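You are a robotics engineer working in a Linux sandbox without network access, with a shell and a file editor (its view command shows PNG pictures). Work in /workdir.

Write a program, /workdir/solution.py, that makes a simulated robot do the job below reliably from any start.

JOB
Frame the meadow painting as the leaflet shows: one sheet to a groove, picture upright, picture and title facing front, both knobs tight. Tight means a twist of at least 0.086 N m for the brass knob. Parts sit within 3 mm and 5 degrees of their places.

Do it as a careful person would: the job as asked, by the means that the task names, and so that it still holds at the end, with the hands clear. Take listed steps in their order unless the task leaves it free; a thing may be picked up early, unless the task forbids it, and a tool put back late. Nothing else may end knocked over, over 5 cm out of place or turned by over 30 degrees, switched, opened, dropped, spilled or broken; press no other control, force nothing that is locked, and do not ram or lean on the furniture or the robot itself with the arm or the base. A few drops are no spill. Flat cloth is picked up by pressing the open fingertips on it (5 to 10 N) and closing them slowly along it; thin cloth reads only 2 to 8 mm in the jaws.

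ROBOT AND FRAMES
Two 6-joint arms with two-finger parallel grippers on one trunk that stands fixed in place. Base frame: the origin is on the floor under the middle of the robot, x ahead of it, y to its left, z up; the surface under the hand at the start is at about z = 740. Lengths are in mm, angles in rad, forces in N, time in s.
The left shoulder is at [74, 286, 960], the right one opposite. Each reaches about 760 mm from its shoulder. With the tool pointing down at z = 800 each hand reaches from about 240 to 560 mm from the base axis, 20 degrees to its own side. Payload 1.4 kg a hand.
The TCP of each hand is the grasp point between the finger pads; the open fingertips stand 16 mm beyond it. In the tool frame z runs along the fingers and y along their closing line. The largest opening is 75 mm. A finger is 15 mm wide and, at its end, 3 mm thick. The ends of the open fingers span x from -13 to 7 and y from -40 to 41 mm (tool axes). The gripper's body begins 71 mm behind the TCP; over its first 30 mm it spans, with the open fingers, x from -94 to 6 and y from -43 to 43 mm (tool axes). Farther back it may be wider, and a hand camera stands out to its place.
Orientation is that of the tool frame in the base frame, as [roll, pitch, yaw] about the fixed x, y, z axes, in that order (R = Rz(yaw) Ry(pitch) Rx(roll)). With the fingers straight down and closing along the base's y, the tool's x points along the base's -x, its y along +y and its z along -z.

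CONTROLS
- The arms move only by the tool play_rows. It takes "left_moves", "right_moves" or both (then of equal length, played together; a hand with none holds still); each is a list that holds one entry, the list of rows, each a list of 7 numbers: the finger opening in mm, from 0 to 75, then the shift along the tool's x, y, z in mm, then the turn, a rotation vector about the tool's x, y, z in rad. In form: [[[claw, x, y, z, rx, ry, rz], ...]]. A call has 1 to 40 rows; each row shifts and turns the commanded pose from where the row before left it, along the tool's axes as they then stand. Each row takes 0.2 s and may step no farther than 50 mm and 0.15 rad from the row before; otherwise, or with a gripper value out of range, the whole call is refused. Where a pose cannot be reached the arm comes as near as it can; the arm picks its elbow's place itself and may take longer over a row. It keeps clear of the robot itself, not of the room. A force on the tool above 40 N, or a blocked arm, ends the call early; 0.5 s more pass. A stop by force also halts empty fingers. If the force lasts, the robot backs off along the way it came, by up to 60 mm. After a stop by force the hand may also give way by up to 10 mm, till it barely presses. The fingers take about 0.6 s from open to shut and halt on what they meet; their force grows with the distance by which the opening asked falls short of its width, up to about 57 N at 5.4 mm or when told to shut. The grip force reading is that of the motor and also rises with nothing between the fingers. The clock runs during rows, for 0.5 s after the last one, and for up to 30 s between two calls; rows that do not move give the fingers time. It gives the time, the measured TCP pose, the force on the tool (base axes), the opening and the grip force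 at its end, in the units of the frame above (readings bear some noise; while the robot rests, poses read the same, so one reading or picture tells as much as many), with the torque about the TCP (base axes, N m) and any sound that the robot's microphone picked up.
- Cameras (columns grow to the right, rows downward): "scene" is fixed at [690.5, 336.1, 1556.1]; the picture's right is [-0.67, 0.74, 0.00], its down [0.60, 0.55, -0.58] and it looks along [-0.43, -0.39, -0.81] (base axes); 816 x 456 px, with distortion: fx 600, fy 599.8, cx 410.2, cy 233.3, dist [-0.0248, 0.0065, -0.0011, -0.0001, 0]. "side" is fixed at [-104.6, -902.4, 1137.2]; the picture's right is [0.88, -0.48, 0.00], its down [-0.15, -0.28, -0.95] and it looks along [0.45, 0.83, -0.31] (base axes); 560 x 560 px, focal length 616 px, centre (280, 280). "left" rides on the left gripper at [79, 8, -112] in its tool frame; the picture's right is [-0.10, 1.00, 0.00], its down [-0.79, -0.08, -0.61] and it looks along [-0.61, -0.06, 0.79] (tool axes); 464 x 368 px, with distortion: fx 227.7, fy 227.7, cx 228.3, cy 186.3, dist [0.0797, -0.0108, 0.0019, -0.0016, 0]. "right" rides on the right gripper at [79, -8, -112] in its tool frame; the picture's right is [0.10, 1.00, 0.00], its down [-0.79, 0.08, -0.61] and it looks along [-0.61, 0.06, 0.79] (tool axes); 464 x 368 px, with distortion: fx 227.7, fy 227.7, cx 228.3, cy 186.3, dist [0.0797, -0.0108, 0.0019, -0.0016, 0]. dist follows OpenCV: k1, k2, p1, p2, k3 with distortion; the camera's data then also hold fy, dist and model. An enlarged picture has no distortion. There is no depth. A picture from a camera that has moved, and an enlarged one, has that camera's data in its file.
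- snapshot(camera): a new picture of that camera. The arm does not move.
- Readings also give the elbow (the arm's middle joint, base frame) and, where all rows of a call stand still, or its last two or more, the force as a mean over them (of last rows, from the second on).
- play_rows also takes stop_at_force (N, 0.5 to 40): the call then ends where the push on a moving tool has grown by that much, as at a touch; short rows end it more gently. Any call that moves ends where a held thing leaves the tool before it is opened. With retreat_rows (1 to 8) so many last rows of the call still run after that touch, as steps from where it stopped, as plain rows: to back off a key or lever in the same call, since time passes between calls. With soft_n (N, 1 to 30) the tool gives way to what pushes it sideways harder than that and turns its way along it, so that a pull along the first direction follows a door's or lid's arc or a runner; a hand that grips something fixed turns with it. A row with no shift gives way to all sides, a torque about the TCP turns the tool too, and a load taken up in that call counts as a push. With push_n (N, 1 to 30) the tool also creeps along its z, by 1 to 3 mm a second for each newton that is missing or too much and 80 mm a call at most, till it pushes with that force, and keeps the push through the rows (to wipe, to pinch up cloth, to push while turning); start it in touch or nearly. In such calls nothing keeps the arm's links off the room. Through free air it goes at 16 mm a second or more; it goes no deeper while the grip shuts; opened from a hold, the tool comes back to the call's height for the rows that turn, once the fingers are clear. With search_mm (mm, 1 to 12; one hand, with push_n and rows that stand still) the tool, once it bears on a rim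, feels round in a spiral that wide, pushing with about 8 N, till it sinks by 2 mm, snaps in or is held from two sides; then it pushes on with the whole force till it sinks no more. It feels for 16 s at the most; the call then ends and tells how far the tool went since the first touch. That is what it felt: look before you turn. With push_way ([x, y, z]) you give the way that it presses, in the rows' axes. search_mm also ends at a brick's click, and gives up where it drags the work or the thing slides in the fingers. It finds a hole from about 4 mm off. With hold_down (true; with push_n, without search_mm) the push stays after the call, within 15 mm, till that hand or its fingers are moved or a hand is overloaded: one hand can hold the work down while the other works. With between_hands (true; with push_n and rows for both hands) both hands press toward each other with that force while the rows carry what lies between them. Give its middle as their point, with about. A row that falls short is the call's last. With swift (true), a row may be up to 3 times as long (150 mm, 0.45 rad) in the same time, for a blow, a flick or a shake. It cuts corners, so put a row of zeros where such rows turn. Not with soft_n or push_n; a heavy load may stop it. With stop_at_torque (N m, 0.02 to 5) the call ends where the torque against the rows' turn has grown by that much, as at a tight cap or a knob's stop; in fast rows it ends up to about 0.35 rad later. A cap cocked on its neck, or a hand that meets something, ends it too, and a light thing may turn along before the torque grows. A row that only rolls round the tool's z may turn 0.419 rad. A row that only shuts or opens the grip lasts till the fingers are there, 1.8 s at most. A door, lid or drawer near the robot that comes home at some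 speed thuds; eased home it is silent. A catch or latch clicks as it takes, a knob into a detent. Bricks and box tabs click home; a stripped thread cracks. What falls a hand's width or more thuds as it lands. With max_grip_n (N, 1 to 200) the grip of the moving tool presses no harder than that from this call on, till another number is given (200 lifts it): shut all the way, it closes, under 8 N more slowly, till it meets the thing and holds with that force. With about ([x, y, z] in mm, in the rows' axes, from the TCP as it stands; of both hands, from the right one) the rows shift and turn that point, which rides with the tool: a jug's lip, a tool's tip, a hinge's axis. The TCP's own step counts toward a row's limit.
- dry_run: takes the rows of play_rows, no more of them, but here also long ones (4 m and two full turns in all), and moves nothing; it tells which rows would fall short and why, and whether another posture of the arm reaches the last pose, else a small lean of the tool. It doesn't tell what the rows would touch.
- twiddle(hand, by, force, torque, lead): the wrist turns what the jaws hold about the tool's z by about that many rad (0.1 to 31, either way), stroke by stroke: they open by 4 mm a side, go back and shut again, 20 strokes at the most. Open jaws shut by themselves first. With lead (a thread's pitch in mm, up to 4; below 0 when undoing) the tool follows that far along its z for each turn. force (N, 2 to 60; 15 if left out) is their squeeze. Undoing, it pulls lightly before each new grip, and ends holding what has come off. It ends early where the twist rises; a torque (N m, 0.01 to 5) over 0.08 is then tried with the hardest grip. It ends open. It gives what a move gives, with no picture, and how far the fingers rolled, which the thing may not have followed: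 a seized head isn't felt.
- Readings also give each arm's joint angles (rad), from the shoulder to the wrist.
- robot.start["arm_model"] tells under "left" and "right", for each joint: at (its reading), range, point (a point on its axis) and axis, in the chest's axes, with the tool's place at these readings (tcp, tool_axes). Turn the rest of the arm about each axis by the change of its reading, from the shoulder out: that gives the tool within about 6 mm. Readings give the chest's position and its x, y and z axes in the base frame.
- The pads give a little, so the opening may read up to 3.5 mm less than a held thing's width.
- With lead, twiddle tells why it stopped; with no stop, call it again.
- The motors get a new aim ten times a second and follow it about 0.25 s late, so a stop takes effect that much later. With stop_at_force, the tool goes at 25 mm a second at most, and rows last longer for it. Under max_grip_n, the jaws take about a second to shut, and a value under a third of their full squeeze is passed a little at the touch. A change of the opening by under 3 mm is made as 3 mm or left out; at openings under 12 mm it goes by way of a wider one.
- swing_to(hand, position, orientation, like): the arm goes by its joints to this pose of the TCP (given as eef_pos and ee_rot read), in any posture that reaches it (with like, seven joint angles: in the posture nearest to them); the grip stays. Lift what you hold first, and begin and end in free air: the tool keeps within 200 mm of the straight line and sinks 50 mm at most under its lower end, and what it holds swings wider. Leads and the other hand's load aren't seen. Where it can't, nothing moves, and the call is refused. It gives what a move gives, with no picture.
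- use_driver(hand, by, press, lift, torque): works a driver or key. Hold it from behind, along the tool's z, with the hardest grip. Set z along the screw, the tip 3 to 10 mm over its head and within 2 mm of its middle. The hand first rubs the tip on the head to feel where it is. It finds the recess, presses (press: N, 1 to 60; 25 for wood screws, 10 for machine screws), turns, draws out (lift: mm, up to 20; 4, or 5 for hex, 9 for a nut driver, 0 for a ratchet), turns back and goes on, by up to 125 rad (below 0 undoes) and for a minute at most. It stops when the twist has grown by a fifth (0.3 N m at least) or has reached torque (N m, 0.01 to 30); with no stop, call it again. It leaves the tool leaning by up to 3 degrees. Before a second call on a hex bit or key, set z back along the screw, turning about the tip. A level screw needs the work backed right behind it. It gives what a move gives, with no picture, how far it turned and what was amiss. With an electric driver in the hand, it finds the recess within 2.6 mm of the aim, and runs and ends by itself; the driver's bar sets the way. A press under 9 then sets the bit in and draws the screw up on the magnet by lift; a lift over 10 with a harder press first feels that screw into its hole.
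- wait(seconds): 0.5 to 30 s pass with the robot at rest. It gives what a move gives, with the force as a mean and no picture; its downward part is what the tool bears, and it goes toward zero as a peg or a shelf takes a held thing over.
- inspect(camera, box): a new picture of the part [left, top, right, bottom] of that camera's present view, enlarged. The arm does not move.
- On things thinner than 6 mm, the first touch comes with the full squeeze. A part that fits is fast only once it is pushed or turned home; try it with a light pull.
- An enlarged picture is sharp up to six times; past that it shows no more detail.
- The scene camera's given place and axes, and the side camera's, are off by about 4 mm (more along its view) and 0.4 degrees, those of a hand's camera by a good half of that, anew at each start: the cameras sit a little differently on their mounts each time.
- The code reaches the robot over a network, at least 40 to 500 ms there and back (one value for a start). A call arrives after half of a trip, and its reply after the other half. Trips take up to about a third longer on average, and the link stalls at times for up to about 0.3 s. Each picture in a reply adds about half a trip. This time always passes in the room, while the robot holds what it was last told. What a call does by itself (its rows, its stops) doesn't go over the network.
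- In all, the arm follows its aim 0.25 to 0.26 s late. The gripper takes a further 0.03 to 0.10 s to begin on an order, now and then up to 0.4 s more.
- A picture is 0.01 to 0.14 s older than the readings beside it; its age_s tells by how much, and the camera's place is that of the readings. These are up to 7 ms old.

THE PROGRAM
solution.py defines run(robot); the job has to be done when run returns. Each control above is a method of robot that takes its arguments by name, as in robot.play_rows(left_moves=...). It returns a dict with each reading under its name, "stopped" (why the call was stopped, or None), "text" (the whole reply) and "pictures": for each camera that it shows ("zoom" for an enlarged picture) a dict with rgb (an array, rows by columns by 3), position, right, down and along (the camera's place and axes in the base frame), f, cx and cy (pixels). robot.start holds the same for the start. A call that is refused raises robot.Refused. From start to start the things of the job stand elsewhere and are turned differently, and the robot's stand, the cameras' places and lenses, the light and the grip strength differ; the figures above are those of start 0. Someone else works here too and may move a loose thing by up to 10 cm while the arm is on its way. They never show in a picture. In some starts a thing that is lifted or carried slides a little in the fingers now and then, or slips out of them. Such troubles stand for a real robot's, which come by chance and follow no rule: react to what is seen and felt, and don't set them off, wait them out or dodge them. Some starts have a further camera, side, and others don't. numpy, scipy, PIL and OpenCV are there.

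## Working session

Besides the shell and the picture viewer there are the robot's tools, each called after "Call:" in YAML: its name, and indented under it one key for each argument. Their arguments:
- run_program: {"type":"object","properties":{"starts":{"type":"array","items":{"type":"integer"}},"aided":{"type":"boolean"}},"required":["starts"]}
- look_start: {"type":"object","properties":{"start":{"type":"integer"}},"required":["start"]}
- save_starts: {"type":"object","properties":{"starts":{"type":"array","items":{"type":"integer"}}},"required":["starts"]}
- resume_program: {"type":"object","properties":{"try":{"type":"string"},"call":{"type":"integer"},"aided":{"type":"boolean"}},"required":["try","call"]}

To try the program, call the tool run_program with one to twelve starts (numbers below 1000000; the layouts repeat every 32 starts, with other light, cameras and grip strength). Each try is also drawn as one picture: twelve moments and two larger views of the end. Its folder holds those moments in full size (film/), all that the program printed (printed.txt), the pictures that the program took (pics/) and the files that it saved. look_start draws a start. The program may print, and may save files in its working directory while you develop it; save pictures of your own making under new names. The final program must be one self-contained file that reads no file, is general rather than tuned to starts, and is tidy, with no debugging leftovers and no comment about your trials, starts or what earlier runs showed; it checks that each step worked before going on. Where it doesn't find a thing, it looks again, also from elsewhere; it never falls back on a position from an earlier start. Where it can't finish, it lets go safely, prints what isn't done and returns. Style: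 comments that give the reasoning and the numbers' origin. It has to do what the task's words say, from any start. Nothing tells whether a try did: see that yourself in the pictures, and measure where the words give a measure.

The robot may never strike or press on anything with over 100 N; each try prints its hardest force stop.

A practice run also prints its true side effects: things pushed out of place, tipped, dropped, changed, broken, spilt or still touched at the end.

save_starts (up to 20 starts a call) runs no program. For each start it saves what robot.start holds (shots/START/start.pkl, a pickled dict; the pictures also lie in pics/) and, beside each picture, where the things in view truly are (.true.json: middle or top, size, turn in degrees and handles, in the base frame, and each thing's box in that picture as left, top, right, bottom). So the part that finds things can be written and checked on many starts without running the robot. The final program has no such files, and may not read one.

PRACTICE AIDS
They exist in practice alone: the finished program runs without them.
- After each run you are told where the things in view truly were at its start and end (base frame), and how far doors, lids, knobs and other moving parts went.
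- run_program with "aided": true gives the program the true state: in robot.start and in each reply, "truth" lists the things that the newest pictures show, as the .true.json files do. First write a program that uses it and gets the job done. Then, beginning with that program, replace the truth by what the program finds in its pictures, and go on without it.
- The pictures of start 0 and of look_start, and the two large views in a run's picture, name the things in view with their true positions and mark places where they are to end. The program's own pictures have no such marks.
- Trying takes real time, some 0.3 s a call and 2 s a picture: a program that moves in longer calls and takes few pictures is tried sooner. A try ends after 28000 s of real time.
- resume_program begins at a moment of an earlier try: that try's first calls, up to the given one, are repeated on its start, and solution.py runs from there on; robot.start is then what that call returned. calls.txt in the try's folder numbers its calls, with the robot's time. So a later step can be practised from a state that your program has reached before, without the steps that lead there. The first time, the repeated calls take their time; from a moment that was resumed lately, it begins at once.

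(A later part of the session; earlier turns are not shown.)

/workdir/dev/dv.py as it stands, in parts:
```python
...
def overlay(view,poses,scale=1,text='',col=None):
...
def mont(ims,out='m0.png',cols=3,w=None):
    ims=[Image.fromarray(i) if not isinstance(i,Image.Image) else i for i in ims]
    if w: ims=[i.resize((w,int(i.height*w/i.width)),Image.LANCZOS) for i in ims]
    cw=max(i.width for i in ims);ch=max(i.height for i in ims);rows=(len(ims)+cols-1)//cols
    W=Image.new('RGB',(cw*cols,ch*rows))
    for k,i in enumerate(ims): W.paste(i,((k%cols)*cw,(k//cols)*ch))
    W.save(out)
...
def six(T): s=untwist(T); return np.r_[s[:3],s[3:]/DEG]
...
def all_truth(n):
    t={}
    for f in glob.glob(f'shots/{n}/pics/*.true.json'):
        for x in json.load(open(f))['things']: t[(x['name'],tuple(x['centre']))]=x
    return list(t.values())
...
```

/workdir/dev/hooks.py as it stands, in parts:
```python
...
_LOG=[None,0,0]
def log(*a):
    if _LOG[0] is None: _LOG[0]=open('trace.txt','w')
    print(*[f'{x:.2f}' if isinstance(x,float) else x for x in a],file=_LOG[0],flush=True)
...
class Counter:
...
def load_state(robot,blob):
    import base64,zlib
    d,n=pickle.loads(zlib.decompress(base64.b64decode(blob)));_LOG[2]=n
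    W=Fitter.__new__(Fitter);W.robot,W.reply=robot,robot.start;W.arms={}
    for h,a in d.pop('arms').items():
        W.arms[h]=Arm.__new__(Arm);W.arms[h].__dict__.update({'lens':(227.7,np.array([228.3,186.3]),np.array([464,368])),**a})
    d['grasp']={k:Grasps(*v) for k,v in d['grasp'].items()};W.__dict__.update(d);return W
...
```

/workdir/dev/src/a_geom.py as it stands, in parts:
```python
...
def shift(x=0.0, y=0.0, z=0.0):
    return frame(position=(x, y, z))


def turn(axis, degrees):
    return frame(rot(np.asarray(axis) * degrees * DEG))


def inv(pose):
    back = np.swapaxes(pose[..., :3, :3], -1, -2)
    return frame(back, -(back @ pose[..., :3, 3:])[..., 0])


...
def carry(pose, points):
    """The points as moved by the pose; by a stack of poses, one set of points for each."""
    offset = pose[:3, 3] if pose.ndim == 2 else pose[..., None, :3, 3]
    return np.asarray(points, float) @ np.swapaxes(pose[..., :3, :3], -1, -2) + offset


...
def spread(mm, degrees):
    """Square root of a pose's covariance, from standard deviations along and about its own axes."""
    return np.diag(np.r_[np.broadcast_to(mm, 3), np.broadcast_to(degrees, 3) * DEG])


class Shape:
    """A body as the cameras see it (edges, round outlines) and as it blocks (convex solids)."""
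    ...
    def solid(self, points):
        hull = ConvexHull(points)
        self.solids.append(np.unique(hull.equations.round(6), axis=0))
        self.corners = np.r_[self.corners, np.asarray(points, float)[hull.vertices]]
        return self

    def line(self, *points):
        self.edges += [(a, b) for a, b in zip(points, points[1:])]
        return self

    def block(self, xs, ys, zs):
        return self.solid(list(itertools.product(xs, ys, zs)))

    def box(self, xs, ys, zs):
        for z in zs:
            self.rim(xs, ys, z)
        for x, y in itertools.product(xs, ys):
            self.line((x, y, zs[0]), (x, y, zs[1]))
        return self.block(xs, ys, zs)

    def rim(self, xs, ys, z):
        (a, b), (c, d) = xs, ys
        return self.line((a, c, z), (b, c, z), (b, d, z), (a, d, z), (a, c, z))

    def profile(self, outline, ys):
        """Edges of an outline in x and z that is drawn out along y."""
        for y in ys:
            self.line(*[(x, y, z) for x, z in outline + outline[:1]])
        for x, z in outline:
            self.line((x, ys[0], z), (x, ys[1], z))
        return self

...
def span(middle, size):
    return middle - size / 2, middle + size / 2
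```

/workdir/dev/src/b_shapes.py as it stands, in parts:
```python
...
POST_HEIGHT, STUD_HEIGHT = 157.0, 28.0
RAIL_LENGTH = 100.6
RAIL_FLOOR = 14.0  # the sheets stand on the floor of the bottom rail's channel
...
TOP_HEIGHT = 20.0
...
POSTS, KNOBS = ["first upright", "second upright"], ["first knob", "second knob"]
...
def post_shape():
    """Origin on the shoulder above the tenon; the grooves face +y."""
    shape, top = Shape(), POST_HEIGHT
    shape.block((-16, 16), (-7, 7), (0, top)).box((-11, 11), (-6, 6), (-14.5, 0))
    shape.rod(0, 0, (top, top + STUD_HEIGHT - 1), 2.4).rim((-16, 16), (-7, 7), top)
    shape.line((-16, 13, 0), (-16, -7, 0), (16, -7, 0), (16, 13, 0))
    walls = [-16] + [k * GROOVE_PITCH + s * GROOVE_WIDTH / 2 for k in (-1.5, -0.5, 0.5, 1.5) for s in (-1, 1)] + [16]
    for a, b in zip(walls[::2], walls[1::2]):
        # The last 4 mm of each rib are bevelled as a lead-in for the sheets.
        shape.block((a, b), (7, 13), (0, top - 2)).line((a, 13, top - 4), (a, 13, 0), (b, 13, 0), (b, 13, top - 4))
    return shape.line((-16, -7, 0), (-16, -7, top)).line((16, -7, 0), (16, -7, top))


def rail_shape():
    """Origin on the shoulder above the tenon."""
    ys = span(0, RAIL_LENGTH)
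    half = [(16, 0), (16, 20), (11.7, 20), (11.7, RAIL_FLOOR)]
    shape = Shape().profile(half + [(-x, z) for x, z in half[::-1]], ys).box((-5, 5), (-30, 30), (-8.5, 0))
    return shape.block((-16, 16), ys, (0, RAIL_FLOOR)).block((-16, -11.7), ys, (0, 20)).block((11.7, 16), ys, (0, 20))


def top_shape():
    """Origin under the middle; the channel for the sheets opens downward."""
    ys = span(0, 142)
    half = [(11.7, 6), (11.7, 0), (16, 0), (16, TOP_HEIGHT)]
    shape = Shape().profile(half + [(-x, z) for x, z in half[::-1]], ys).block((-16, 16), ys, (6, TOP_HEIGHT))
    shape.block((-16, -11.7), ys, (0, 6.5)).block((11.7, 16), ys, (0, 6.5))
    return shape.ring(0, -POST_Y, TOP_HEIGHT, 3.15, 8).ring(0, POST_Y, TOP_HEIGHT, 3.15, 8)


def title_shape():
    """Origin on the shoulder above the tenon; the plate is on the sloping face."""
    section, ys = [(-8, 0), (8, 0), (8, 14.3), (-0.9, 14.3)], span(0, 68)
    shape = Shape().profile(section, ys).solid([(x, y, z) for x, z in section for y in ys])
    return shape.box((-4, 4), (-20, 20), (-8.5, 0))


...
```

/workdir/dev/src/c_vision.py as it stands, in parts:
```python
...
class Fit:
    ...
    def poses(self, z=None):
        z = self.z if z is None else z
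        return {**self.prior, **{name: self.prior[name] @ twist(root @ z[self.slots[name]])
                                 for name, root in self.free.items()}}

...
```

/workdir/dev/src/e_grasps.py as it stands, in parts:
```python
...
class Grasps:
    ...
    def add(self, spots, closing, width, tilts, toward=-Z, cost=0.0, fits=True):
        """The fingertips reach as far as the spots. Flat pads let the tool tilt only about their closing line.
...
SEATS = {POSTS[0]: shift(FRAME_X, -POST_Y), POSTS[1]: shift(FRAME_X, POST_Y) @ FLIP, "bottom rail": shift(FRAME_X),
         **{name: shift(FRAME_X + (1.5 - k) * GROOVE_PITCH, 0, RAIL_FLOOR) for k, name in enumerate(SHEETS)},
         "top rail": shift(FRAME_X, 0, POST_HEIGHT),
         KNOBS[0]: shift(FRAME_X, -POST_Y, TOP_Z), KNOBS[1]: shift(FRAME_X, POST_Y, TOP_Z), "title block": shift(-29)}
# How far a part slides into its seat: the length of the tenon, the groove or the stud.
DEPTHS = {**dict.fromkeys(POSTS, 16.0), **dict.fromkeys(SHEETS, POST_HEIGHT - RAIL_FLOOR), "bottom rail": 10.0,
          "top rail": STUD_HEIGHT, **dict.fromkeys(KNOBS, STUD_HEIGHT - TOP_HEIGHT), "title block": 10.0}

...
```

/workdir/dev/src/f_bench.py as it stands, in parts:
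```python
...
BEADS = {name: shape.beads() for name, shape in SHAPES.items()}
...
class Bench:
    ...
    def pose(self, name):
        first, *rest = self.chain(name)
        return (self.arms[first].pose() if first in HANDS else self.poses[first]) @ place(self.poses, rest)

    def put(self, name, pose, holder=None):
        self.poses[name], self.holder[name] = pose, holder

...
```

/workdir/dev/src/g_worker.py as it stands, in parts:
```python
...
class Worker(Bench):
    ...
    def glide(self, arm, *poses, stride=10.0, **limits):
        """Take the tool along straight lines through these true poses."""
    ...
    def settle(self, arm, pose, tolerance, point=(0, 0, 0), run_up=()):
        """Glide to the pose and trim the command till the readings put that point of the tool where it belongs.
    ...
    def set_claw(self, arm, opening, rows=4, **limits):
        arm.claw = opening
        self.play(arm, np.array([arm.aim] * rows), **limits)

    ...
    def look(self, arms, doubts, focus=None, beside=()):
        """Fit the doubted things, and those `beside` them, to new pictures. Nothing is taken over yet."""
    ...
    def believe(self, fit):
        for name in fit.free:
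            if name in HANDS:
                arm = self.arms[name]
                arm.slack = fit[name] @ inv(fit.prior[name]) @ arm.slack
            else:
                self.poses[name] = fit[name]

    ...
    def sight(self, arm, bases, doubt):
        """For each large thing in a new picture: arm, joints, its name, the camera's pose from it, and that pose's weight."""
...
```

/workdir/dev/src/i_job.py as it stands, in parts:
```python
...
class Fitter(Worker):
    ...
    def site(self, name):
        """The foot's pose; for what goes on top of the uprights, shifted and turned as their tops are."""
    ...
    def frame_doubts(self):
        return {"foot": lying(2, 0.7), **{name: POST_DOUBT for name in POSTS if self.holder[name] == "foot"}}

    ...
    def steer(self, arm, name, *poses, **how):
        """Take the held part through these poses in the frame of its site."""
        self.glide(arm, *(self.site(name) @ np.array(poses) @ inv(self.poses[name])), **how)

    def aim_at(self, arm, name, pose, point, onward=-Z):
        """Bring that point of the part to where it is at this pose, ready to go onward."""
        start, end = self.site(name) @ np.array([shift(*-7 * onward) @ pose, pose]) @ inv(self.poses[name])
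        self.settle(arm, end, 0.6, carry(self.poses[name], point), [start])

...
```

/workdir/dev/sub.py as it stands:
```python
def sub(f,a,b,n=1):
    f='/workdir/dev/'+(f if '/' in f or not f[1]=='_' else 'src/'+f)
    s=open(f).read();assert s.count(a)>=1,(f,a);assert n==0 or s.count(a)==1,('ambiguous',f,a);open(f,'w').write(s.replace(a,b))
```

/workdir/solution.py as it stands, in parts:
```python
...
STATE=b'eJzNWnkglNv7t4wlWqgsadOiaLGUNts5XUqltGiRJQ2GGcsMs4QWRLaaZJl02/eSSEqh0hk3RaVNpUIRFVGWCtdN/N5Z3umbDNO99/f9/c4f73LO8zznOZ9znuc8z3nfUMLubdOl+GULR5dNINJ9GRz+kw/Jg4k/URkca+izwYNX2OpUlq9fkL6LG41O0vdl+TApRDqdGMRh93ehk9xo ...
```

```bash
cd /workdir && cat dev/hooks.py dev/dv.py dev/off.py dev/mk.sh dev/tr.sh dev/ml.py dev/sub.py dev/t16.py
```

```text
# dev logging by wrapping methods
_LOG=[None,0,0]
def log(*a):
    if _LOG[0] is None: _LOG[0]=open('trace.txt','w')
    print(*[f'{x:.2f}' if isinstance(x,float) else x for x in a],file=_LOG[0],flush=True)
def sh(n): return {'first upright':'u1','second upright':'u2','first knob':'k1','second knob':'k2','left':'L','right':'R'}.get(n,n.split()[0])
def save_fit(fit,tag):
    ims=[overlay(v,fit.poses(),1.5,tag) for v in fit.views];h=max(i.shape[0] for i in ims)
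    im=np.hstack([np.pad(i,((0,h-i.shape[0]),(0,0),(0,0))) for i in ims]);_LOG[1]+=1
    cv2.imwrite(f'L{_LOG[1]:03d}.jpg',im[...,::-1],[1,88])
    log(f'  L{_LOG[1]:03d}',tag,*[f"{sh(n)}:{fit.count[n]}/{fit.support[n]:.2f}" for n in fit.count if fit.count[n] or n not in POSTS],*[f"{sh(n)}{six(inv(fit.prior[n])@fit[n]).round(1).tolist()}".replace(', ',' ').replace('-0.0','0').replace('0.0','0') for n in fit.free if n in fit.count and fit.count[n] or n in HANDS])
def hook(cls,name,before=None,after=None):
    if not hasattr(cls,name): return
    old=getattr(cls,name)
    def new(self,*a,**k):
        if before: before(self,*a,**k)
        try: r=old(self,*a,**k)
        except Trouble as e:
            if before: log('  !!',name,e)
            raise
        if after: after(self,r,*a,**k)
        return r
    setattr(cls,name,new)
def brief(x): return x.hand if isinstance(x,Arm) else x if isinstance(x,(str,int,float)) else ('tool'+str(six(x.tools[0]).round().astype(int).tolist()).replace(', ',' ') if isinstance(x,Grasps) and len(x.tools)==1 else '')
class Counter:
    def __init__(s,r): s._r=r;s.start=r.start;s.Refused=r.Refused
    def __getattr__(s,n):
        f=getattr(s._r,n)
        def g(*a,**k):
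            _LOG[2]+=1;r=f(*a,**k)
            if r.get('stopped'): log('  STOP',r['stopped'])
            return r
        return g
hook(Worker,'look',after=lambda s,r,arms,doubts,*a,**k:save_fit(r,'+'.join(x.hand[0] for x in arms)))
hook(Worker,'settle',after=lambda s,r,arm,pose,tol,point=(0,0,0),run_up=():log('  settle',tol,(carry(pose,point)-carry(arm.pose(),point)).round(1),'trim',arm.trim.round(1),f'c{_LOG[2]}'))
def _sight(s,r,arm,bases,doubt):
    log('  sight',arm.hand,*[f"{x[2]}{six(inv(arm.pose()@arm.camera())@s.pose(x[2])@x[3]).round(1).tolist()}".replace(', ',' ') for x in r])
hook(Worker,'sight',after=_sight)
def _flaws(s,r,*a):
    for a in s.arms.values(): log('flaws',a.hand,(a.flaws[0]/DEG).round(1),a.flaws[3,:3].round(1),(a.flaws[3,3:]/DEG).round(1),a.flaws[4,:3].round(1))
    log('bases',*[six(s.pose(n))[[0,1,5]].round(1) for n in('foot','board','rack')])
hook(Worker,'survey',after=_flaws)
for _n in ('take','hand_over','set_down','fit_part','line_up','insert','thread','let_go','park','screw','move_foot','find','press','tighten'):
    hook(Fitter,_n,before=(lambda n:lambda s,*a,**k:log(n,*[brief(x) for x in a],f'c{_LOG[2]}'))(_n))
hook(Bench,'path',after=lambda s,r,arm,goal:r is None and log('  nopath',arm.hand,s.clearance(arm,np.array([arm.joints,goal]),s.tool_balls(arm),company=s.company(s.other(arm)))))
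def _meas(s,r,arm,name):
    log('    at',name,six(inv(s.site(name)@SEATS[name])@s.pose(name)@(FLIP if name.endswith('rail') and abs(heading(inv(s.site(name))@s.pose(name)))>90 else np.eye(4))).round(1))
_JD=[]
def _play(s,r,arm,*a,**k):
    _JD.append((arm.hand,arm.inverse(arm.aim)[0],arm.joints,s.reply[arm.hand+'_contact_force'],s.reply[arm.hand+'_ft_torque']))
    if len(_JD)%20==0: pickle.dump(_JD,open('jd.pkl','wb'))
hook(Worker,'play',after=_play)
def _state(W):
    d={k:v for k,v in W.__dict__.items() if k not in('robot','reply')};d['arms']={h:a.__dict__ for h,a in W.arms.items()}
    d['grasp']={k:(g.tools,g.widths,g.costs,g.fits) for k,g in W.grasp.items()};return d
def _look(s,fit,arms,doubts,focus=None,beside=()):
    pics=[dict(jpg=cv2.imencode('.png',v.picture.rgb)[1],f=v.picture.f,middle=v.picture.middle,pose=v.picture.pose) for v in fit.views]
    pickle.dump((_state(s),[a.hand for a in arms],doubts,focus,list(beside),pics),open(f'L{_LOG[1]:03d}.pkl','wb'))
hook(Worker,'look',after=_look)
hook(Fitter,'measure',after=_meas)
hook(Fitter,'lag',after=lambda s,r,arm,*a:log('  lag',float(r),(arm.pose()[:3,3]-arm.pose(arm.goal)[:3,3]).round(1),s.reply[arm.hand+'_contact_force']))
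hook(Fitter,'close_on',after=lambda s,r,arm,name,g:log('  width',s.reply[arm.hand+'_gripper_width'],'of',g.widths[0],s.reply[arm.hand+'_grip_force'],six(s.poses[name]@g.tools[0]).round(1)))
def load_state(robot,blob):
    import base64,zlib
    d,n=pickle.loads(zlib.decompress(base64.b64decode(blob)));_LOG[2]=n
    W=Fitter.__new__(Fitter);W.robot,W.reply=robot,robot.start;W.arms={}
    for h,a in d.pop('arms').items():
        W.arms[h]=Arm.__new__(Arm);W.arms[h].__dict__.update({'lens':(227.7,np.array([228.3,186.3]),np.array([464,368])),**a})
    d['grasp']={k:Grasps(*v) for k,v in d['grasp'].items()};W.__dict__.update(d);return W
def save_state(W,tag):
    d={k:v for k,v in W.__dict__.items() if k not in('robot','reply')};d['arms']={h:a.__dict__ for h,a in W.arms.items()}
    d['grasp']={k:(g.tools,g.widths,g.costs,g.fits) for k,g in W.grasp.items()}
    pickle.dump((d,_LOG[2]),open(f'state_{_LOG[2]}.pkl','wb'));log('STATE',tag,'call',_LOG[2])
# dev helpers (exec after the src files)
import pickle,time,json,sys,os
from PIL import Image,ImageDraw
np.set_printoptions(precision=2, suppress=True, linewidth=200)
def overlay(view,poses,scale=1,text='',col=None):
    view.trace(poses,5);px=view.project(poses)
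    im=cv2.resize(view.picture.rgb,None,fx=scale,fy=scale,interpolation=cv2.INTER_CUBIC)
    off,w=view.match(px,1.2)
    for p,o,k in zip(px,off,w):
        c=(0,200,0) if abs(o)<1 and k>0.3 else (255,0,0)
        cv2.circle(im,(int(round((p[0]+.5)*scale*4-2)),int(round((p[1]+.5)*scale*4-2))),3,col or c,-1,cv2.LINE_AA,2)
    cv2.putText(im,text,(3,14),0,0.45,(0,0,255),1,cv2.LINE_AA)
    return im
def mont(ims,out='m0.png',cols=3,w=None):
    ims=[Image.fromarray(i) if not isinstance(i,Image.Image) else i for i in ims]
    if w: ims=[i.resize((w,int(i.height*w/i.width)),Image.LANCZOS) for i in ims]
    cw=max(i.width for i in ims);ch=max(i.height for i in ims);rows=(len(ims)+cols-1)//cols
    W=Image.new('RGB',(cw*cols,ch*rows))
    for k,i in enumerate(ims): W.paste(i,((k%cols)*cw,(k//cols)*ch))
    W.save(out)
def rpose(r,h): return frame(Rotation.from_euler('xyz',r[h+'_ee_rot']).as_matrix(), r[h+'_eef_pos'])
def six(T): s=untwist(T); return np.r_[s[:3],s[3:]/DEG]
def tpose(t,dz=0): return level(t['centre'][0],t['centre'][1],t['centre'][2]+dz,t['yaw']+90)
def fit_dims(make,dims,fits,rounds=4,sig=None):
    """make(dims)->{name:shape}; fits: list of Fit. Joint GN on dims with per-fit poses marginalised."""
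    keys=[k for k in dims if sig is None or k in sig];d0=dict(dims)
    for it in range(rounds):
        reach=[3,2,1.5,1.2,1.2,1.2,1.2,1.2][min(it,7)]
        H=np.diag([1/(sig[k] if sig else 1.)**2 for k in keys]);g=H@np.array([d0[k]-dims[k] for k in keys])
        shp=make(dims);alt=[make({**dims,k:dims[k]+0.01}) for k in keys]
        for F in fits:
            for v in F.views: v.bodies={n:(shp.get(n.rstrip('0123456789'),s),c) for n,(s,c) in v.bodies.items()}
            F.refine((reach,));found=F.linearise(4);poses=F.poses();A=[];B=[];O=[];W=[]
            for v,(px,rate) in zip(F.views,found):
                if not len(px): continue
                o,w=v.match(px,reach);D=np.zeros((len(px),len(keys)));base=dict(v.points)
                for n,(s,c) in v.bodies.items():
                    b=n.rstrip('0123456789')
                    if b not in shp or not len(base[n]): continue
                    eye=(inv(place(poses,c))@place(poses,v.camera))[:3,3];E=s.outline(eye);P=base[n];d=E[:,1]-E[:,0]
                    t=np.clip(np.einsum('nek,ek->ne',P[:,None]-E[:,0],d)/np.maximum((d*d).sum(1),1e-9),0,1)
                    e=np.linalg.norm(P[:,None]-E[:,0]-t[...,None]*d,axis=2).argmin(1);t=t[np.arange(len(P)),e][:,None]
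                    for j,a in enumerate(alt):
                        E2=a[b].outline(eye);v.points[n]=E2[e,0]*(1-t)+E2[e,1]*t
                        D[:,j]+=((v.project(poses)-px)*v.normals).sum(1)/0.01
                    v.points[n]=base[n]
                A.append(np.einsum('nk,nkd->nd',v.normals,rate));B.append(D);O.append(o);W.append(w/(1+(o/(0.6*reach))**2)**2)
            if not A: continue
            A,B,O,W=map(np.concatenate,(A,B,O,W))
            Haa=np.eye(A.shape[1])+A.T@(A*W[:,None]);Hab=A.T@(B*W[:,None]);ga=A.T@(W*O)-F.z
            H+=B.T@(B*W[:,None])-Hab.T@np.linalg.solve(Haa,Hab);g+=B.T@(W*O)-Hab.T@np.linalg.solve(Haa,ga)
        st=np.linalg.solve(H,g);sd=np.sqrt(np.diag(np.linalg.inv(H)))
        dims={**dims,**{k:dims[k]+s for k,s in zip(keys,st)}}
    print(' '.join(f'{k}={dims[k]:.2f}({s:.2f})' for k,s in zip(keys,sd)))
    return dims
def true_world(tr):
    t={}
    for x in tr: t.setdefault(x['name'],[]).append(x)
    P=dict(foot=tpose(t['frame foot'][0],11),board=tpose(t['frame parts board'][0],11),rack=tpose(t['sheet rack'][0],-6))
    for n,(b,T) in STORED.items(): P[n]=P[b]@T
    return P
def all_truth(n):
    t={}
    for f in glob.glob(f'shots/{n}/pics/*.true.json'):
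        for x in json.load(open(f))['things']: t[(x['name'],tuple(x['centre']))]=x
    return list(t.values())
def truth_bench(B,tr):
    t={x['name']:x for x in tr};P=true_world(tr);flat=spread((3,3,0),(0,0,1))
    for n in('foot','board','rack'): B.put(n,P[n])
    for n,(b,T) in STORED.items(): B.put(n,T,b)
    if 'frame leaflet' in t: L=tpose(t['frame leaflet']);L[2,3]=740;B.put('leaflet',L@shift(-96.5))
    else: B.put('leaflet',level(P['foot'][0,3]+110,P['foot'][1,3],740))
    for n in('bottom rail','title block'):
        if n in t: B.put(n,tpose(t[n])@turn(Y,t[n]['tilt'])@shift(z=-5 if n[0]=='b' else -2))
    return B
import glob
# offline harness: exec(open('dev/off.py').read())
import glob
for _f in sorted(glob.glob('/workdir/dev/src/[a-z]_*.py'))+['/workdir/dev/dv.py']: exec(compile(open(_f).read(),_f,'exec'))
class Fake:
    class Refused(Exception): pass
    def __init__(s,n):
        s.start=pickle.load(open(f'/workdir/shots/{n}/start.pkl','rb'));s.W=None;s.calls=0;s.rows=0
    def play_rows(s,left_moves=None,right_moves=None,**k):
        r={'stopped':None};s.calls+=1
        for h,m in(('left',left_moves),('right',right_moves)):
            a=s.W.arms[h];T=a.aim;w=a.claw
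            for row in (m[0] if m else []):
                assert np.linalg.norm(row[1:4])<=50 and np.linalg.norm(row[4:])<=0.15,row
                T=T@twist(np.array(row[1:]));s.rows+=1
            r.update({h+'_eef_pos':T[:3,3],h+'_ee_rot':Rotation.from_matrix(T[:3,:3]).as_euler('xyz'),h+'_gripper_width':w,h+'_contact_force':[0,0,0],h+'_ft_torque':[0,0,0],h+'_grip_force':0})
        return r
def rundir(r,s): return sorted(glob.glob(f'/workdir/runs/*{r}_start{s}'))[-1]
def restore(n,d,cls=None):
    R=Fake(n%32 if os.path.exists(f'/workdir/shots/{n%32}') else 0);W=(cls or Fitter)(R);R.W=W;d=dict(d)
    for h,a in d.pop('arms').items(): W.arms[h].__dict__.update(a)
    d['grasp']={k:Grasps(*v) for k,v in d['grasp'].items()};W.__dict__.update(d);return W
def load_look(r,s,k):
    d,hands,doubts,focus,beside,pics=pickle.load(open(f'{rundir(r,s)}/L{k:03d}.pkl','rb'));W=restore(s,d);P=[]
    for p in pics:
        T=p['pose'];P.append(Picture(dict(rgb=cv2.imdecode(p['jpg'],1),f=p['f'],cx=p['middle'][0]+.5,cy=p['middle'][1]+.5,position=T[:3,3],right=T[:3,0],down=T[:3,1],along=T[:3,2])))
    W.pics=dict(zip(hands,P));W.picture=lambda arm,focus=None:W.pics[arm.hand]
    return W,[W.arms[h] for h in hands],doubts,focus,beside
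def sh(n): return {'first upright':'u1','second upright':'u2','first knob':'k1','second knob':'k2','left':'L','right':'R'}.get(n,n.split()[0])
def show(fit):
    return ' '.join([f"{sh(n)}:{fit.count[n]}/{fit.support[n]:.2f}" for n in fit.count if fit.count[n]]+[f"{sh(n)}{six(inv(fit.prior[n])@fit[n]).round(1).tolist()}".replace(', ',' ').replace('-0.0','0').replace('0.0','0') for n in fit.free if fit.count.get(n,1)])
#!/bin/bash
# mk.sh run1 [state.pkl]
cd /workdir; cat dev/src/[a-z]_*.py dev/dv.py dev/hooks.py ${1:+dev/$1.py} > solution.py
[ -n "$2" ] && python -c "import base64,zlib;print('STATE='+repr(base64.b64encode(zlib.compress(open('$2','rb').read()))))" >> solution.py
python -m py_compile solution.py
#!/bin/bash
# tr.sh RUN START from-pattern nlines [width]
f=$(ls -d /workdir/runs/*$1_start$2|tail -1)/trace.txt
awk -v p="$3" '$0~p{f=1} f' $f | grep -v "^  sight" | head -${4:-40} | cut -c1-${5:-210}
import sys,glob
from PIL import Image
# ml.py out_width RUN:START:Lnum ...
w=int(sys.argv[1]);ims=[]
for a in sys.argv[2:]:
    r,s,n=a.split(':');d=sorted(glob.glob(f'/workdir/runs/*{r}_start{s}'))[-1]
    im=Image.open(f'{d}/L{int(n):03d}.jpg' if n.isdigit() else glob.glob(f'{d}/{n}*')[0]).convert('RGB');k=w/1392 if n.isdigit() else w/im.width
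    ims.append(im.resize((int(im.width*k),int(im.height*k)),Image.LANCZOS))
rows=[[]]
for i in ims:
    if sum(x.width for x in rows[-1])+i.width>max(w,1400): rows.append([])
    rows[-1].append(i)
W=Image.new('RGB',(max(sum(x.width for x in r) for r in rows),sum(max(x.height for x in r) for r in rows)));y=0
for r in rows:
    x=0
    for i in r: W.paste(i,(x,y));x+=i.width
    y+=max(i.height for i in r)
W.save('/workdir/m0.png')
def sub(f,a,b,n=1):
    f='/workdir/dev/'+(f if '/' in f or not f[1]=='_' else 'src/'+f)
    s=open(f).read();assert s.count(a)>=1,(f,a);assert n==0 or s.count(a)==1,('ambiguous',f,a);open(f,'w').write(s.replace(a,b))
exec(open('/workdir/dev/off.py').read())
t='title block'
def make(d):
    sec=[(-d['xf'],0),(d['xb'],0),(d['xb'],d['h']),(d['xt'],d['h']),(-d['xf'],d['lip'])];ys=span(0,68)
    s=Shape().profile(sec,ys).solid([(x,y,z) for x,z in sec for y in ys]).box((-d['tw'],d['tw']),(-d['tl'],d['tl']),(-d['td'],0))
    a,b=np.array(sec[4]),np.array(sec[3]);u=unit(b-a);nrm=np.array([-u[1],u[0]])*0.3
    p,q=a+u*d['p0']+nrm,b-u*d['p1']+nrm;w=d['pw']
    s.line((p[0],-w,p[1]),(p[0],w,p[1]),(q[0],w,q[1]),(q[0],-w,q[1]),(p[0],-w,p[1]))
    return {t:s}
dims=dict(xf=8,xb=8,h=14.3,xt=-0.9,lip=2,tw=4,tl=20,td=7.5,p0=1.3,p1=1.3,pw=31)
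SHAPES.update(make(dims));fits=[]
for r,ks in(('015',range(1,8)),('014',(4,5))):
    for k in ks:
        W,arms,d,f,b=load_look(r,1,k);a=arms[0];v=W.view(a,W.pics[a.hand],[t]);fits.append(Fit(W.all_poses(),{t:spread(3,2)},[v]).solve())
import types
def lin(F): 
    F.linearise=types.MethodType(lambda s,a,b=None,_o=Fit.linearise:_o(s,s.views,a) if b is None else _o(s,a,b),F);F.refine=types.MethodType(lambda s,r,_o=Fit.refine:_o(s,s.views,r),F)
for F in fits: lin(F)
dims=fit_dims(make,dims,fits,rounds=8)
mont([overlay(F.views[0],F.poses(),1,'%.2f'%F.support[t]) for F in fits],cols=3)
```

```bash
cd /workdir && sed -i 's/^dims=dict(xf=8,xb=8,h=14.3,xt=-0.9,lip=2,tw=4,tl=20,td=7.5,p0=1.3,p1=1.3,pw=31)/dims=dict(xf=8,xb=8,h=16,xt=0,lip=2,tw=4,tl=20,td=8,p0=1.5,p1=1.5,pw=31)/' dev/t16.py && time python dev/t16.py
```

```text
xf=7.87(0.05) xb=8.18(0.05) h=16.08(0.03) xt=0.13(0.06) lip=2.02(0.02) tw=3.49(0.08) tl=19.93(0.05) td=8.67(0.05) p0=1.62(0.02) p1=1.56(0.02) pw=30.99(0.02)
real	0m4.243s
user	0m5.466s
sys	0m0.205s
```

View /workdir/m0.png

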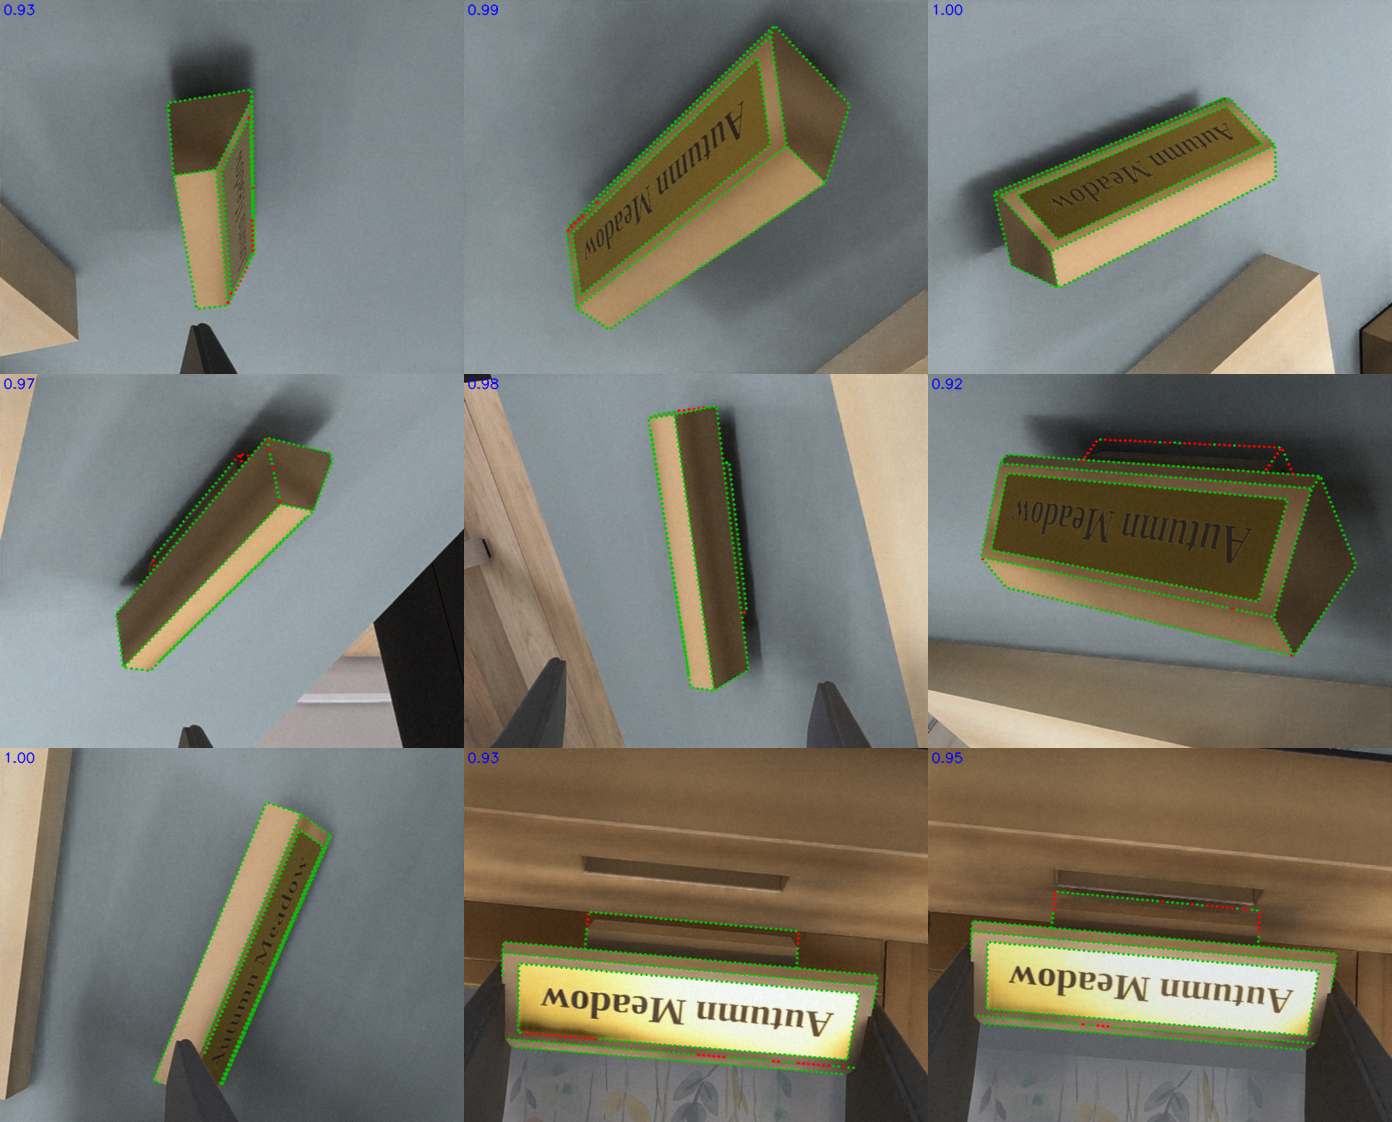

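```bash
cd /workdir && python - <<'E'
exec(open('/workdir/dev/off.py').read())
seen=set()
for t in all_truth(1):
    if t['name'] not in seen: print({k:v for k,v in t.items() if k not in('box',)}); seen.add(t['name'])
E
python - <<'E'
import re
s=open('/workdir/dev/t16.py').read()
s=s.replace(".box((-d['tw'],d['tw']),(-d['tl'],d['tl']),(-d['td'],0))",".box((-4,4),(-20,20),(-d['d1'],0));c=d['c'];s.rim((-4+c,4-c),(-20+c,20-c),-d['d2']).solid([(a*x,b*y,z) for a in(-1,1) for b in(-1,1) for x,y,z in((4,20,-d['d1']),(4-c,20-c,-d['d2']))])\n    for a in(-1,1):\n        for b in(-1,1): s.line((a*4,b*20,-d['d1']),(a*(4-c),b*(20-c),-d['d2']))")
s=s.replace("tw=4,tl=20,td=8,","d1=8.5,d2=10,c=1.5,")
s=s.replace("mont([overlay(F.views[0],F.poses(),1,'%.2f'%F.support[t]) for F in fits],cols=3)","mont([overlay(F.views[0],F.poses(),3,'%.2f'%F.support[t])[:700] for F in fits[-2:-1]+fits[5:6]],cols=1)")
open('/workdir/dev/t16.py','w').write(s)
E
python dev/t16.py
```

```text
{'name': 'frame foot', 'centre': [458.0, -36.0, 751.0], 'size': [190.0, 96.0, 22.0], 'yaw': -96.0, 'tilt': 0, 'foot_top_z': [740.0, 762.0]}
{'name': 'frame upright', 'centre': [498.0, -205.0, 845.0], 'size': [20.0, 32.0, 201.0], 'yaw': -90.0, 'tilt': 0, 'foot_top_z': [745.0, 946.0]}
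{'name': 'bottom rail', 'centre': [282.0, -385.0, 755.0], 'size': [101.0, 32.0, 30.0], 'yaw': 98.0, 'tilt': 0, 'foot_top_z': [740.0, 770.0]}
{'name': 'top rail', 'centre': [378.0, -338.0, 771.0], 'size': [142.0, 32.0, 20.0], 'yaw': -90.0, 'tilt': 0, 'foot_top_z': [761.0, 781.0]}
{'name': 'title block', 'centre': [287.0, -208.0, 752.0], 'size': [68.0, 16.0, 24.0], 'yaw': -102.0, 'tilt': 0, 'foot_top_z': [740.0, 764.0]}
{'name': 'clear pane', 'centre': [381.0, 292.0, 823.0], 'size': [112.0, 2.0, 148.0], 'yaw': -83.0, 'tilt': 1, 'foot_top_z': [749.0, 897.0]}
{'name': 'window mount', 'centre': [395.0, 152.0, 823.0], 'size': [112.0, 2.0, 148.0], 'yaw': -83.0, 'tilt': 2, 'foot_top_z': [749.0, 897.0]}
{'name': 'meadow painting', 'centre': [482.0, 305.0, 823.0], 'size': [112.0, 2.0, 148.0], 'yaw': -83.0, 'tilt': 1, 'foot_top_z': [749.0, 897.0]}
{'name': 'backing board', 'centre': [500.0, 166.0, 823.0], 'size': [112.0, 2.0, 148.0], 'yaw': -83.0, 'tilt': 1, 'foot_top_z': [749.0, 897.0]}
{'name': 'brass knob', 'centre': [374.0, -188.0, 772.0], 'size': [18.0, 18.0, 22.0], 'yaw': -90.0, 'tilt': 0, 'foot_top_z': [761.0, 782.0]}
{'name': 'sheet rack', 'centre': [438.0, 228.0, 755.0], 'size': [280.0, 160.0, 31.0], 'yaw': -83.0, 'tilt': 0, 'foot_top_z': [740.0, 771.0]}
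{'name': 'frame parts board', 'centre': [436.0, -293.0, 750.0], 'size': [260.0, 190.0, 21.0], 'yaw': -90.0, 'tilt': 0, 'foot_top_z': [740.0, 761.0]}
{'name': 'frame leaflet', 'centre': [691.0, -11.0, 873.0], 'size': [420.0, 193.0, 265.0], 'yaw': -90.0, 'tilt': 0, 'foot_top_z': [740.0, 1005.0]}
xf=7.83(0.04) xb=8.23(0.05) h=16.07(0.03) xt=0.20(0.06) lip=2.03(0.02) d1=8.47(0.03) d2=9.90(0.07) c=1.33(0.11) p0=1.62(0.02) p1=1.57(0.02) pw=30.99(0.02)
```

View /workdir/m0.png

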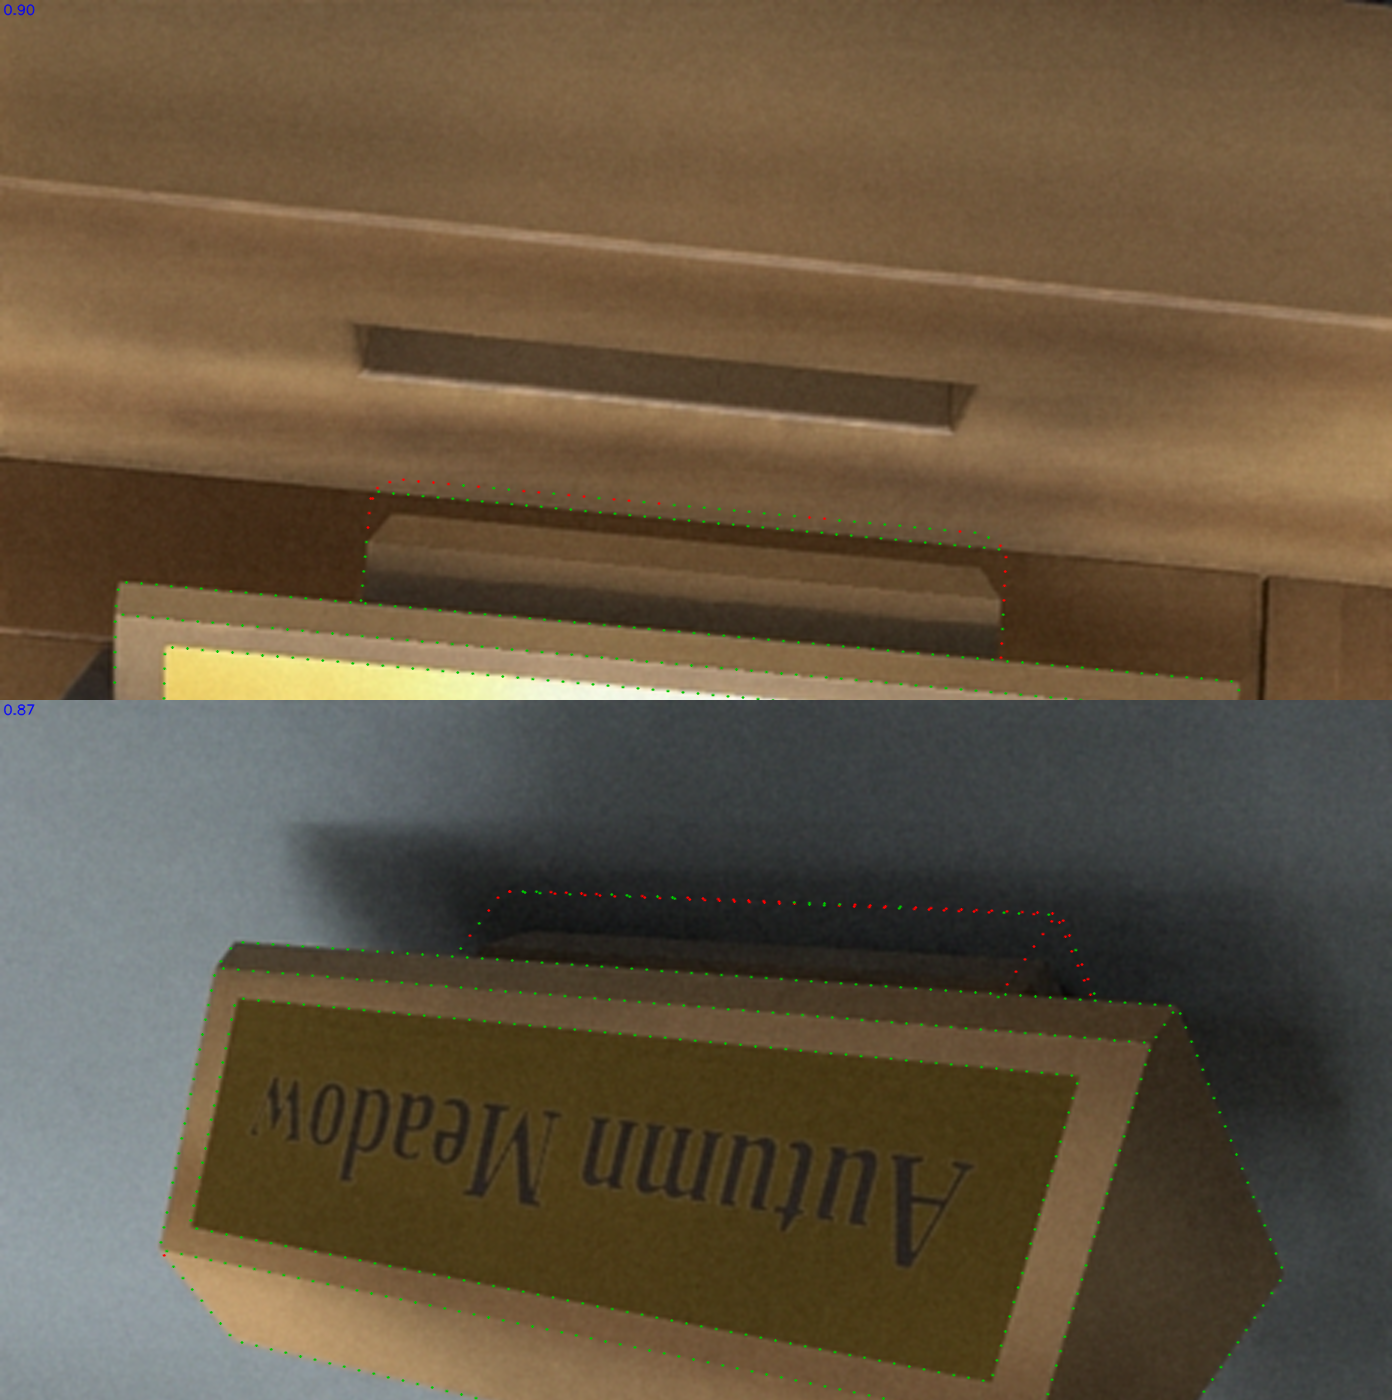

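```bash
cd /workdir && cat > /tmp/e.py <<'E'
exec(open('/workdir/dev/sub.py').read())
sub('a_geom.py','''    def profile(self, outline, ys):''','''    def tenon(self, x, y, depth, chamfer=1.5):
        """A tenon of these half widths under the origin."""
        self.box((-x, x), (-y, y), (chamfer - depth, 0)).rim((chamfer - x, x - chamfer), (chamfer - y, y - chamfer), -depth)
        return self.solid([(a * (x - less), b * (y - less), chamfer - depth - less)
                           for a, b, less in itertools.product((-1, 1), (-1, 1), (0, chamfer))])

    def profile(self, outline, ys):''')
sub('b_shapes.py','.box((-11, 11), (-6, 6), (-14.5, 0))','.tenon(11, 6, POST_TENON)')
sub('b_shapes.py','.box((-5, 5), (-30, 30), (-8.5, 0))','.tenon(5, 30, RAIL_TENON)')
sub('b_shapes.py','RAIL_LENGTH = 100.6','POST_TENON, RAIL_TENON, TITLE_TENON = 16.0, 10.0, 8.0\nRAIL_LENGTH = 100.6')
sub('b_shapes.py','''    """Origin under the middle; the channel for the sheets opens downward."""
    ys = span(0, 142)
    half = [(11.7, 6), (11.7, 0), (16, 0), (16, TOP_HEIGHT)]
    shape = Shape().profile(half + [(-x, z) for x, z in half[::-1]], ys).block((-16, 16), ys, (6, TOP_HEIGHT))
    shape.block((-16, -11.7), ys, (0, 6.5)).block((11.7, 16), ys, (0, 6.5))
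''','''    """Origin under the middle. The channel for the sheets is on the underside, out of sight."""
    shape = Shape().box(span(0, 32), span(0, 142), (0, TOP_HEIGHT))
''')
sub('b_shapes.py','''    section, ys = [(-8, 0), (8, 0), (8, 14.3), (-0.9, 14.3)], span(0, 68)
    shape = Shape().profile(section, ys).solid([(x, y, z) for x, z in section for y in ys])
    return shape.box((-4, 4), (-20, 20), (-8.5, 0))
''','''    section, ys = [(-8, 0), (8, 0), (8, 16), (0, 16), (-8, 2)], span(0, 68)
    shape = Shape().profile(section, ys).solid([(x, y, z) for x, z in section for y in ys])
    low, high = (-7.5, 3.5), (-1.1, 14.8)
    shape.line(*[(x, y, z) for (x, z), y in ((low, -31), (low, 31), (high, 31), (high, -31), (low, -31))])
    return shape.tenon(4, 20, TITLE_TENON)
''')
sub('e_grasps.py','dict.fromkeys(POSTS, 16.0)','dict.fromkeys(POSTS, POST_TENON)')
sub('e_grasps.py','"bottom rail": 10.0','"bottom rail": RAIL_TENON')
sub('e_grasps.py','"title block": 10.0','"title block": TITLE_TENON')
E
python /tmp/e.py
cat > dev/run2.py <<'E'
def run(robot):
    W=load_state(Counter(robot),STATE);arm=W.arms['right'];n=KNOBS[0];seat=SEATS[n];h=arm.hand
    W.aim_at(arm,n,shift(z=11)@seat,(0,0,0))
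    W.steer(arm,n,shift(z=1)@seat,stride=2);hold=inv(W.poses[n]);site=W.site(n);z=4.
    def at(a): return site@shift(z=max(z,0)*0.7)@seat@turn(Z,-a)@hold
    plan=[(6,30)]*14+[(12,20)]*3+[(20,15)]*3+[(57,12)]*3;k=0;a0=15
    while plan and k<70:
        g,L=(12,110) if z>0.8 and len(plan)==23 else plan.pop(0)
        W.set_claw(arm,0,max_grip_n=g);out=[W.reply[h+'_ft_torque'][2]];gf=W.reply[h+'_grip_force']
        for a in ((L/2,L) if L>20 else (L/3,L*2/3,L)):
            W.glide(arm,at(a0+a-L/4),at(a0+a-L/8),at(a0+a));out.append(W.reply[h+'_ft_torque'][2])
            if 'sound' in W.reply['text'] or 'hear' in W.reply['text']: log(W.reply['text'][-200:])
        lag=six(inv(at(a0+L)@inv(hold))@arm.pose()@inv(hold))
        W.set_claw(arm,32);out.append(W.reply[h+'_ft_torque'][2])
        if k==0: W.put(n,shift(z=4)@seat,'foot')
        W.glide(arm,*[at(b) for b in np.arange(a0+L-5,a0-1,-5)])
        f=W.look([arm],{**W.frame_doubts(),n:spread((.3,.3,1),(.5,.5,0))},carry(W.pose(n),BEADS[n]*3),['top rail']);W.believe(f);site=W.site(n)
        z=(inv(seat)@W.poses[n])[2,3]
        W.settle(arm,at(a0),1.2)
        log('K',k,g,L,gf,out,'z %.2f'%z,'foot',six(W.pose('foot'))[[0,1,5]].round(1),'lag',lag.round(1),f'c{_LOG[2]}');k+=1
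E
dev/mk.sh run2 runs/015_start1/state_423.pkl
```

```text
(no output)
```

Call:
resume_program:
  try: "015_start1"
  call: 423
  aided: true

```text
start 1: the program crashed; ended at 1097 s after 69 calls; force stops 0; side effects: none; picture: runs/017_start1/film.png
truly, at the start (base frame, mm): frame foot middle [458.0, -36.0, 751.0], turned -96.0 degrees; frame upright middle [498.0, -205.0, 845.0], turned -90.0 degrees; frame upright middle [498.0, -275.0, 845.0], turned -90.0 degrees; bottom rail middle [282.0, -385.0, 755.0], turned 98.0 degrees; top rail middle [378.0, -338.0, 771.0], turned -90.0 degrees; title block middle [287.0, -208.0, 752.0], turned -102.0 degrees; clear pane middle [381.0, 292.0, 823.0], turned -83.0 degrees; window mount middle [395.0, 152.0, 823.0], turned -83.0 degrees; meadow painting middle [482.0, 305.0, 823.0], turned -83.0 degrees; backing board middle [500.0, 166.0, 823.0], turned -83.0 degrees; brass knob middle [374.0, -188.0, 772.0], turned -90.0 degrees; brass knob middle [374.0, -233.0, 772.0], turned -90.0 degrees; sheet rack middle [438.0, 228.0, 755.0], turned -83.0 degrees; frame parts board middle [436.0, -293.0, 750.0], turned -90.0 degrees; frame leaflet middle [691.0, -11.0, 873.0], turned -90.0 degrees
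truly, at the end (base frame, mm): frame foot middle [458.0, -36.0, 751.0], turned -96.0 degrees; frame upright middle [465.0, -99.0, 846.0], turned -98.0 degrees; frame upright middle [479.0, 23.0, 846.0], turned 83.0 degrees; bottom rail middle [472.0, -38.0, 767.0], turned -96.0 degrees; top rail middle [472.0, -39.0, 929.0], turned 83.0 degrees; title block middle [287.0, -208.0, 752.0], turned -102.0 degrees; clear pane middle [463.0, -36.0, 850.0], turned -96.0 degrees; window mount middle [469.0, -37.0, 850.0], turned -96.0 degrees; meadow painting middle [475.0, -38.0, 850.0], turned -97.0 degrees; backing board middle [482.0, -39.0, 850.0], turned -97.0 degrees; brass knob middle [465.0, -102.0, 953.0], turned 102.0 degrees; brass knob middle [374.0, -233.0, 772.0], turned -90.0 degrees; frame leaflet middle [691.0, -11.0, 873.0], turned -90.0 degrees; frame parts board middle [436.0, -293.0, 750.0], turned -90.0 degrees; sheet rack middle [437.0, 228.0, 755.0], turned -83.0 degrees
Traceback (most recent call last):
  File "solution.py", line 1796, in run
    W.settle(arm,at(a0),1.2)
    ~~~~~~~~^^^^^^^^^^^^^^^^
  File "solution.py", line 1721, in new
    try: r=old(self,*a,**k)
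           ~~~^^^^^^^^^^^^^
  File "solution.py", line 1202, in settle
    raise Trouble(f"something is in the way of the {arm.hand} hand")
<run_path>.Trouble: something is in the way of the right hand
```

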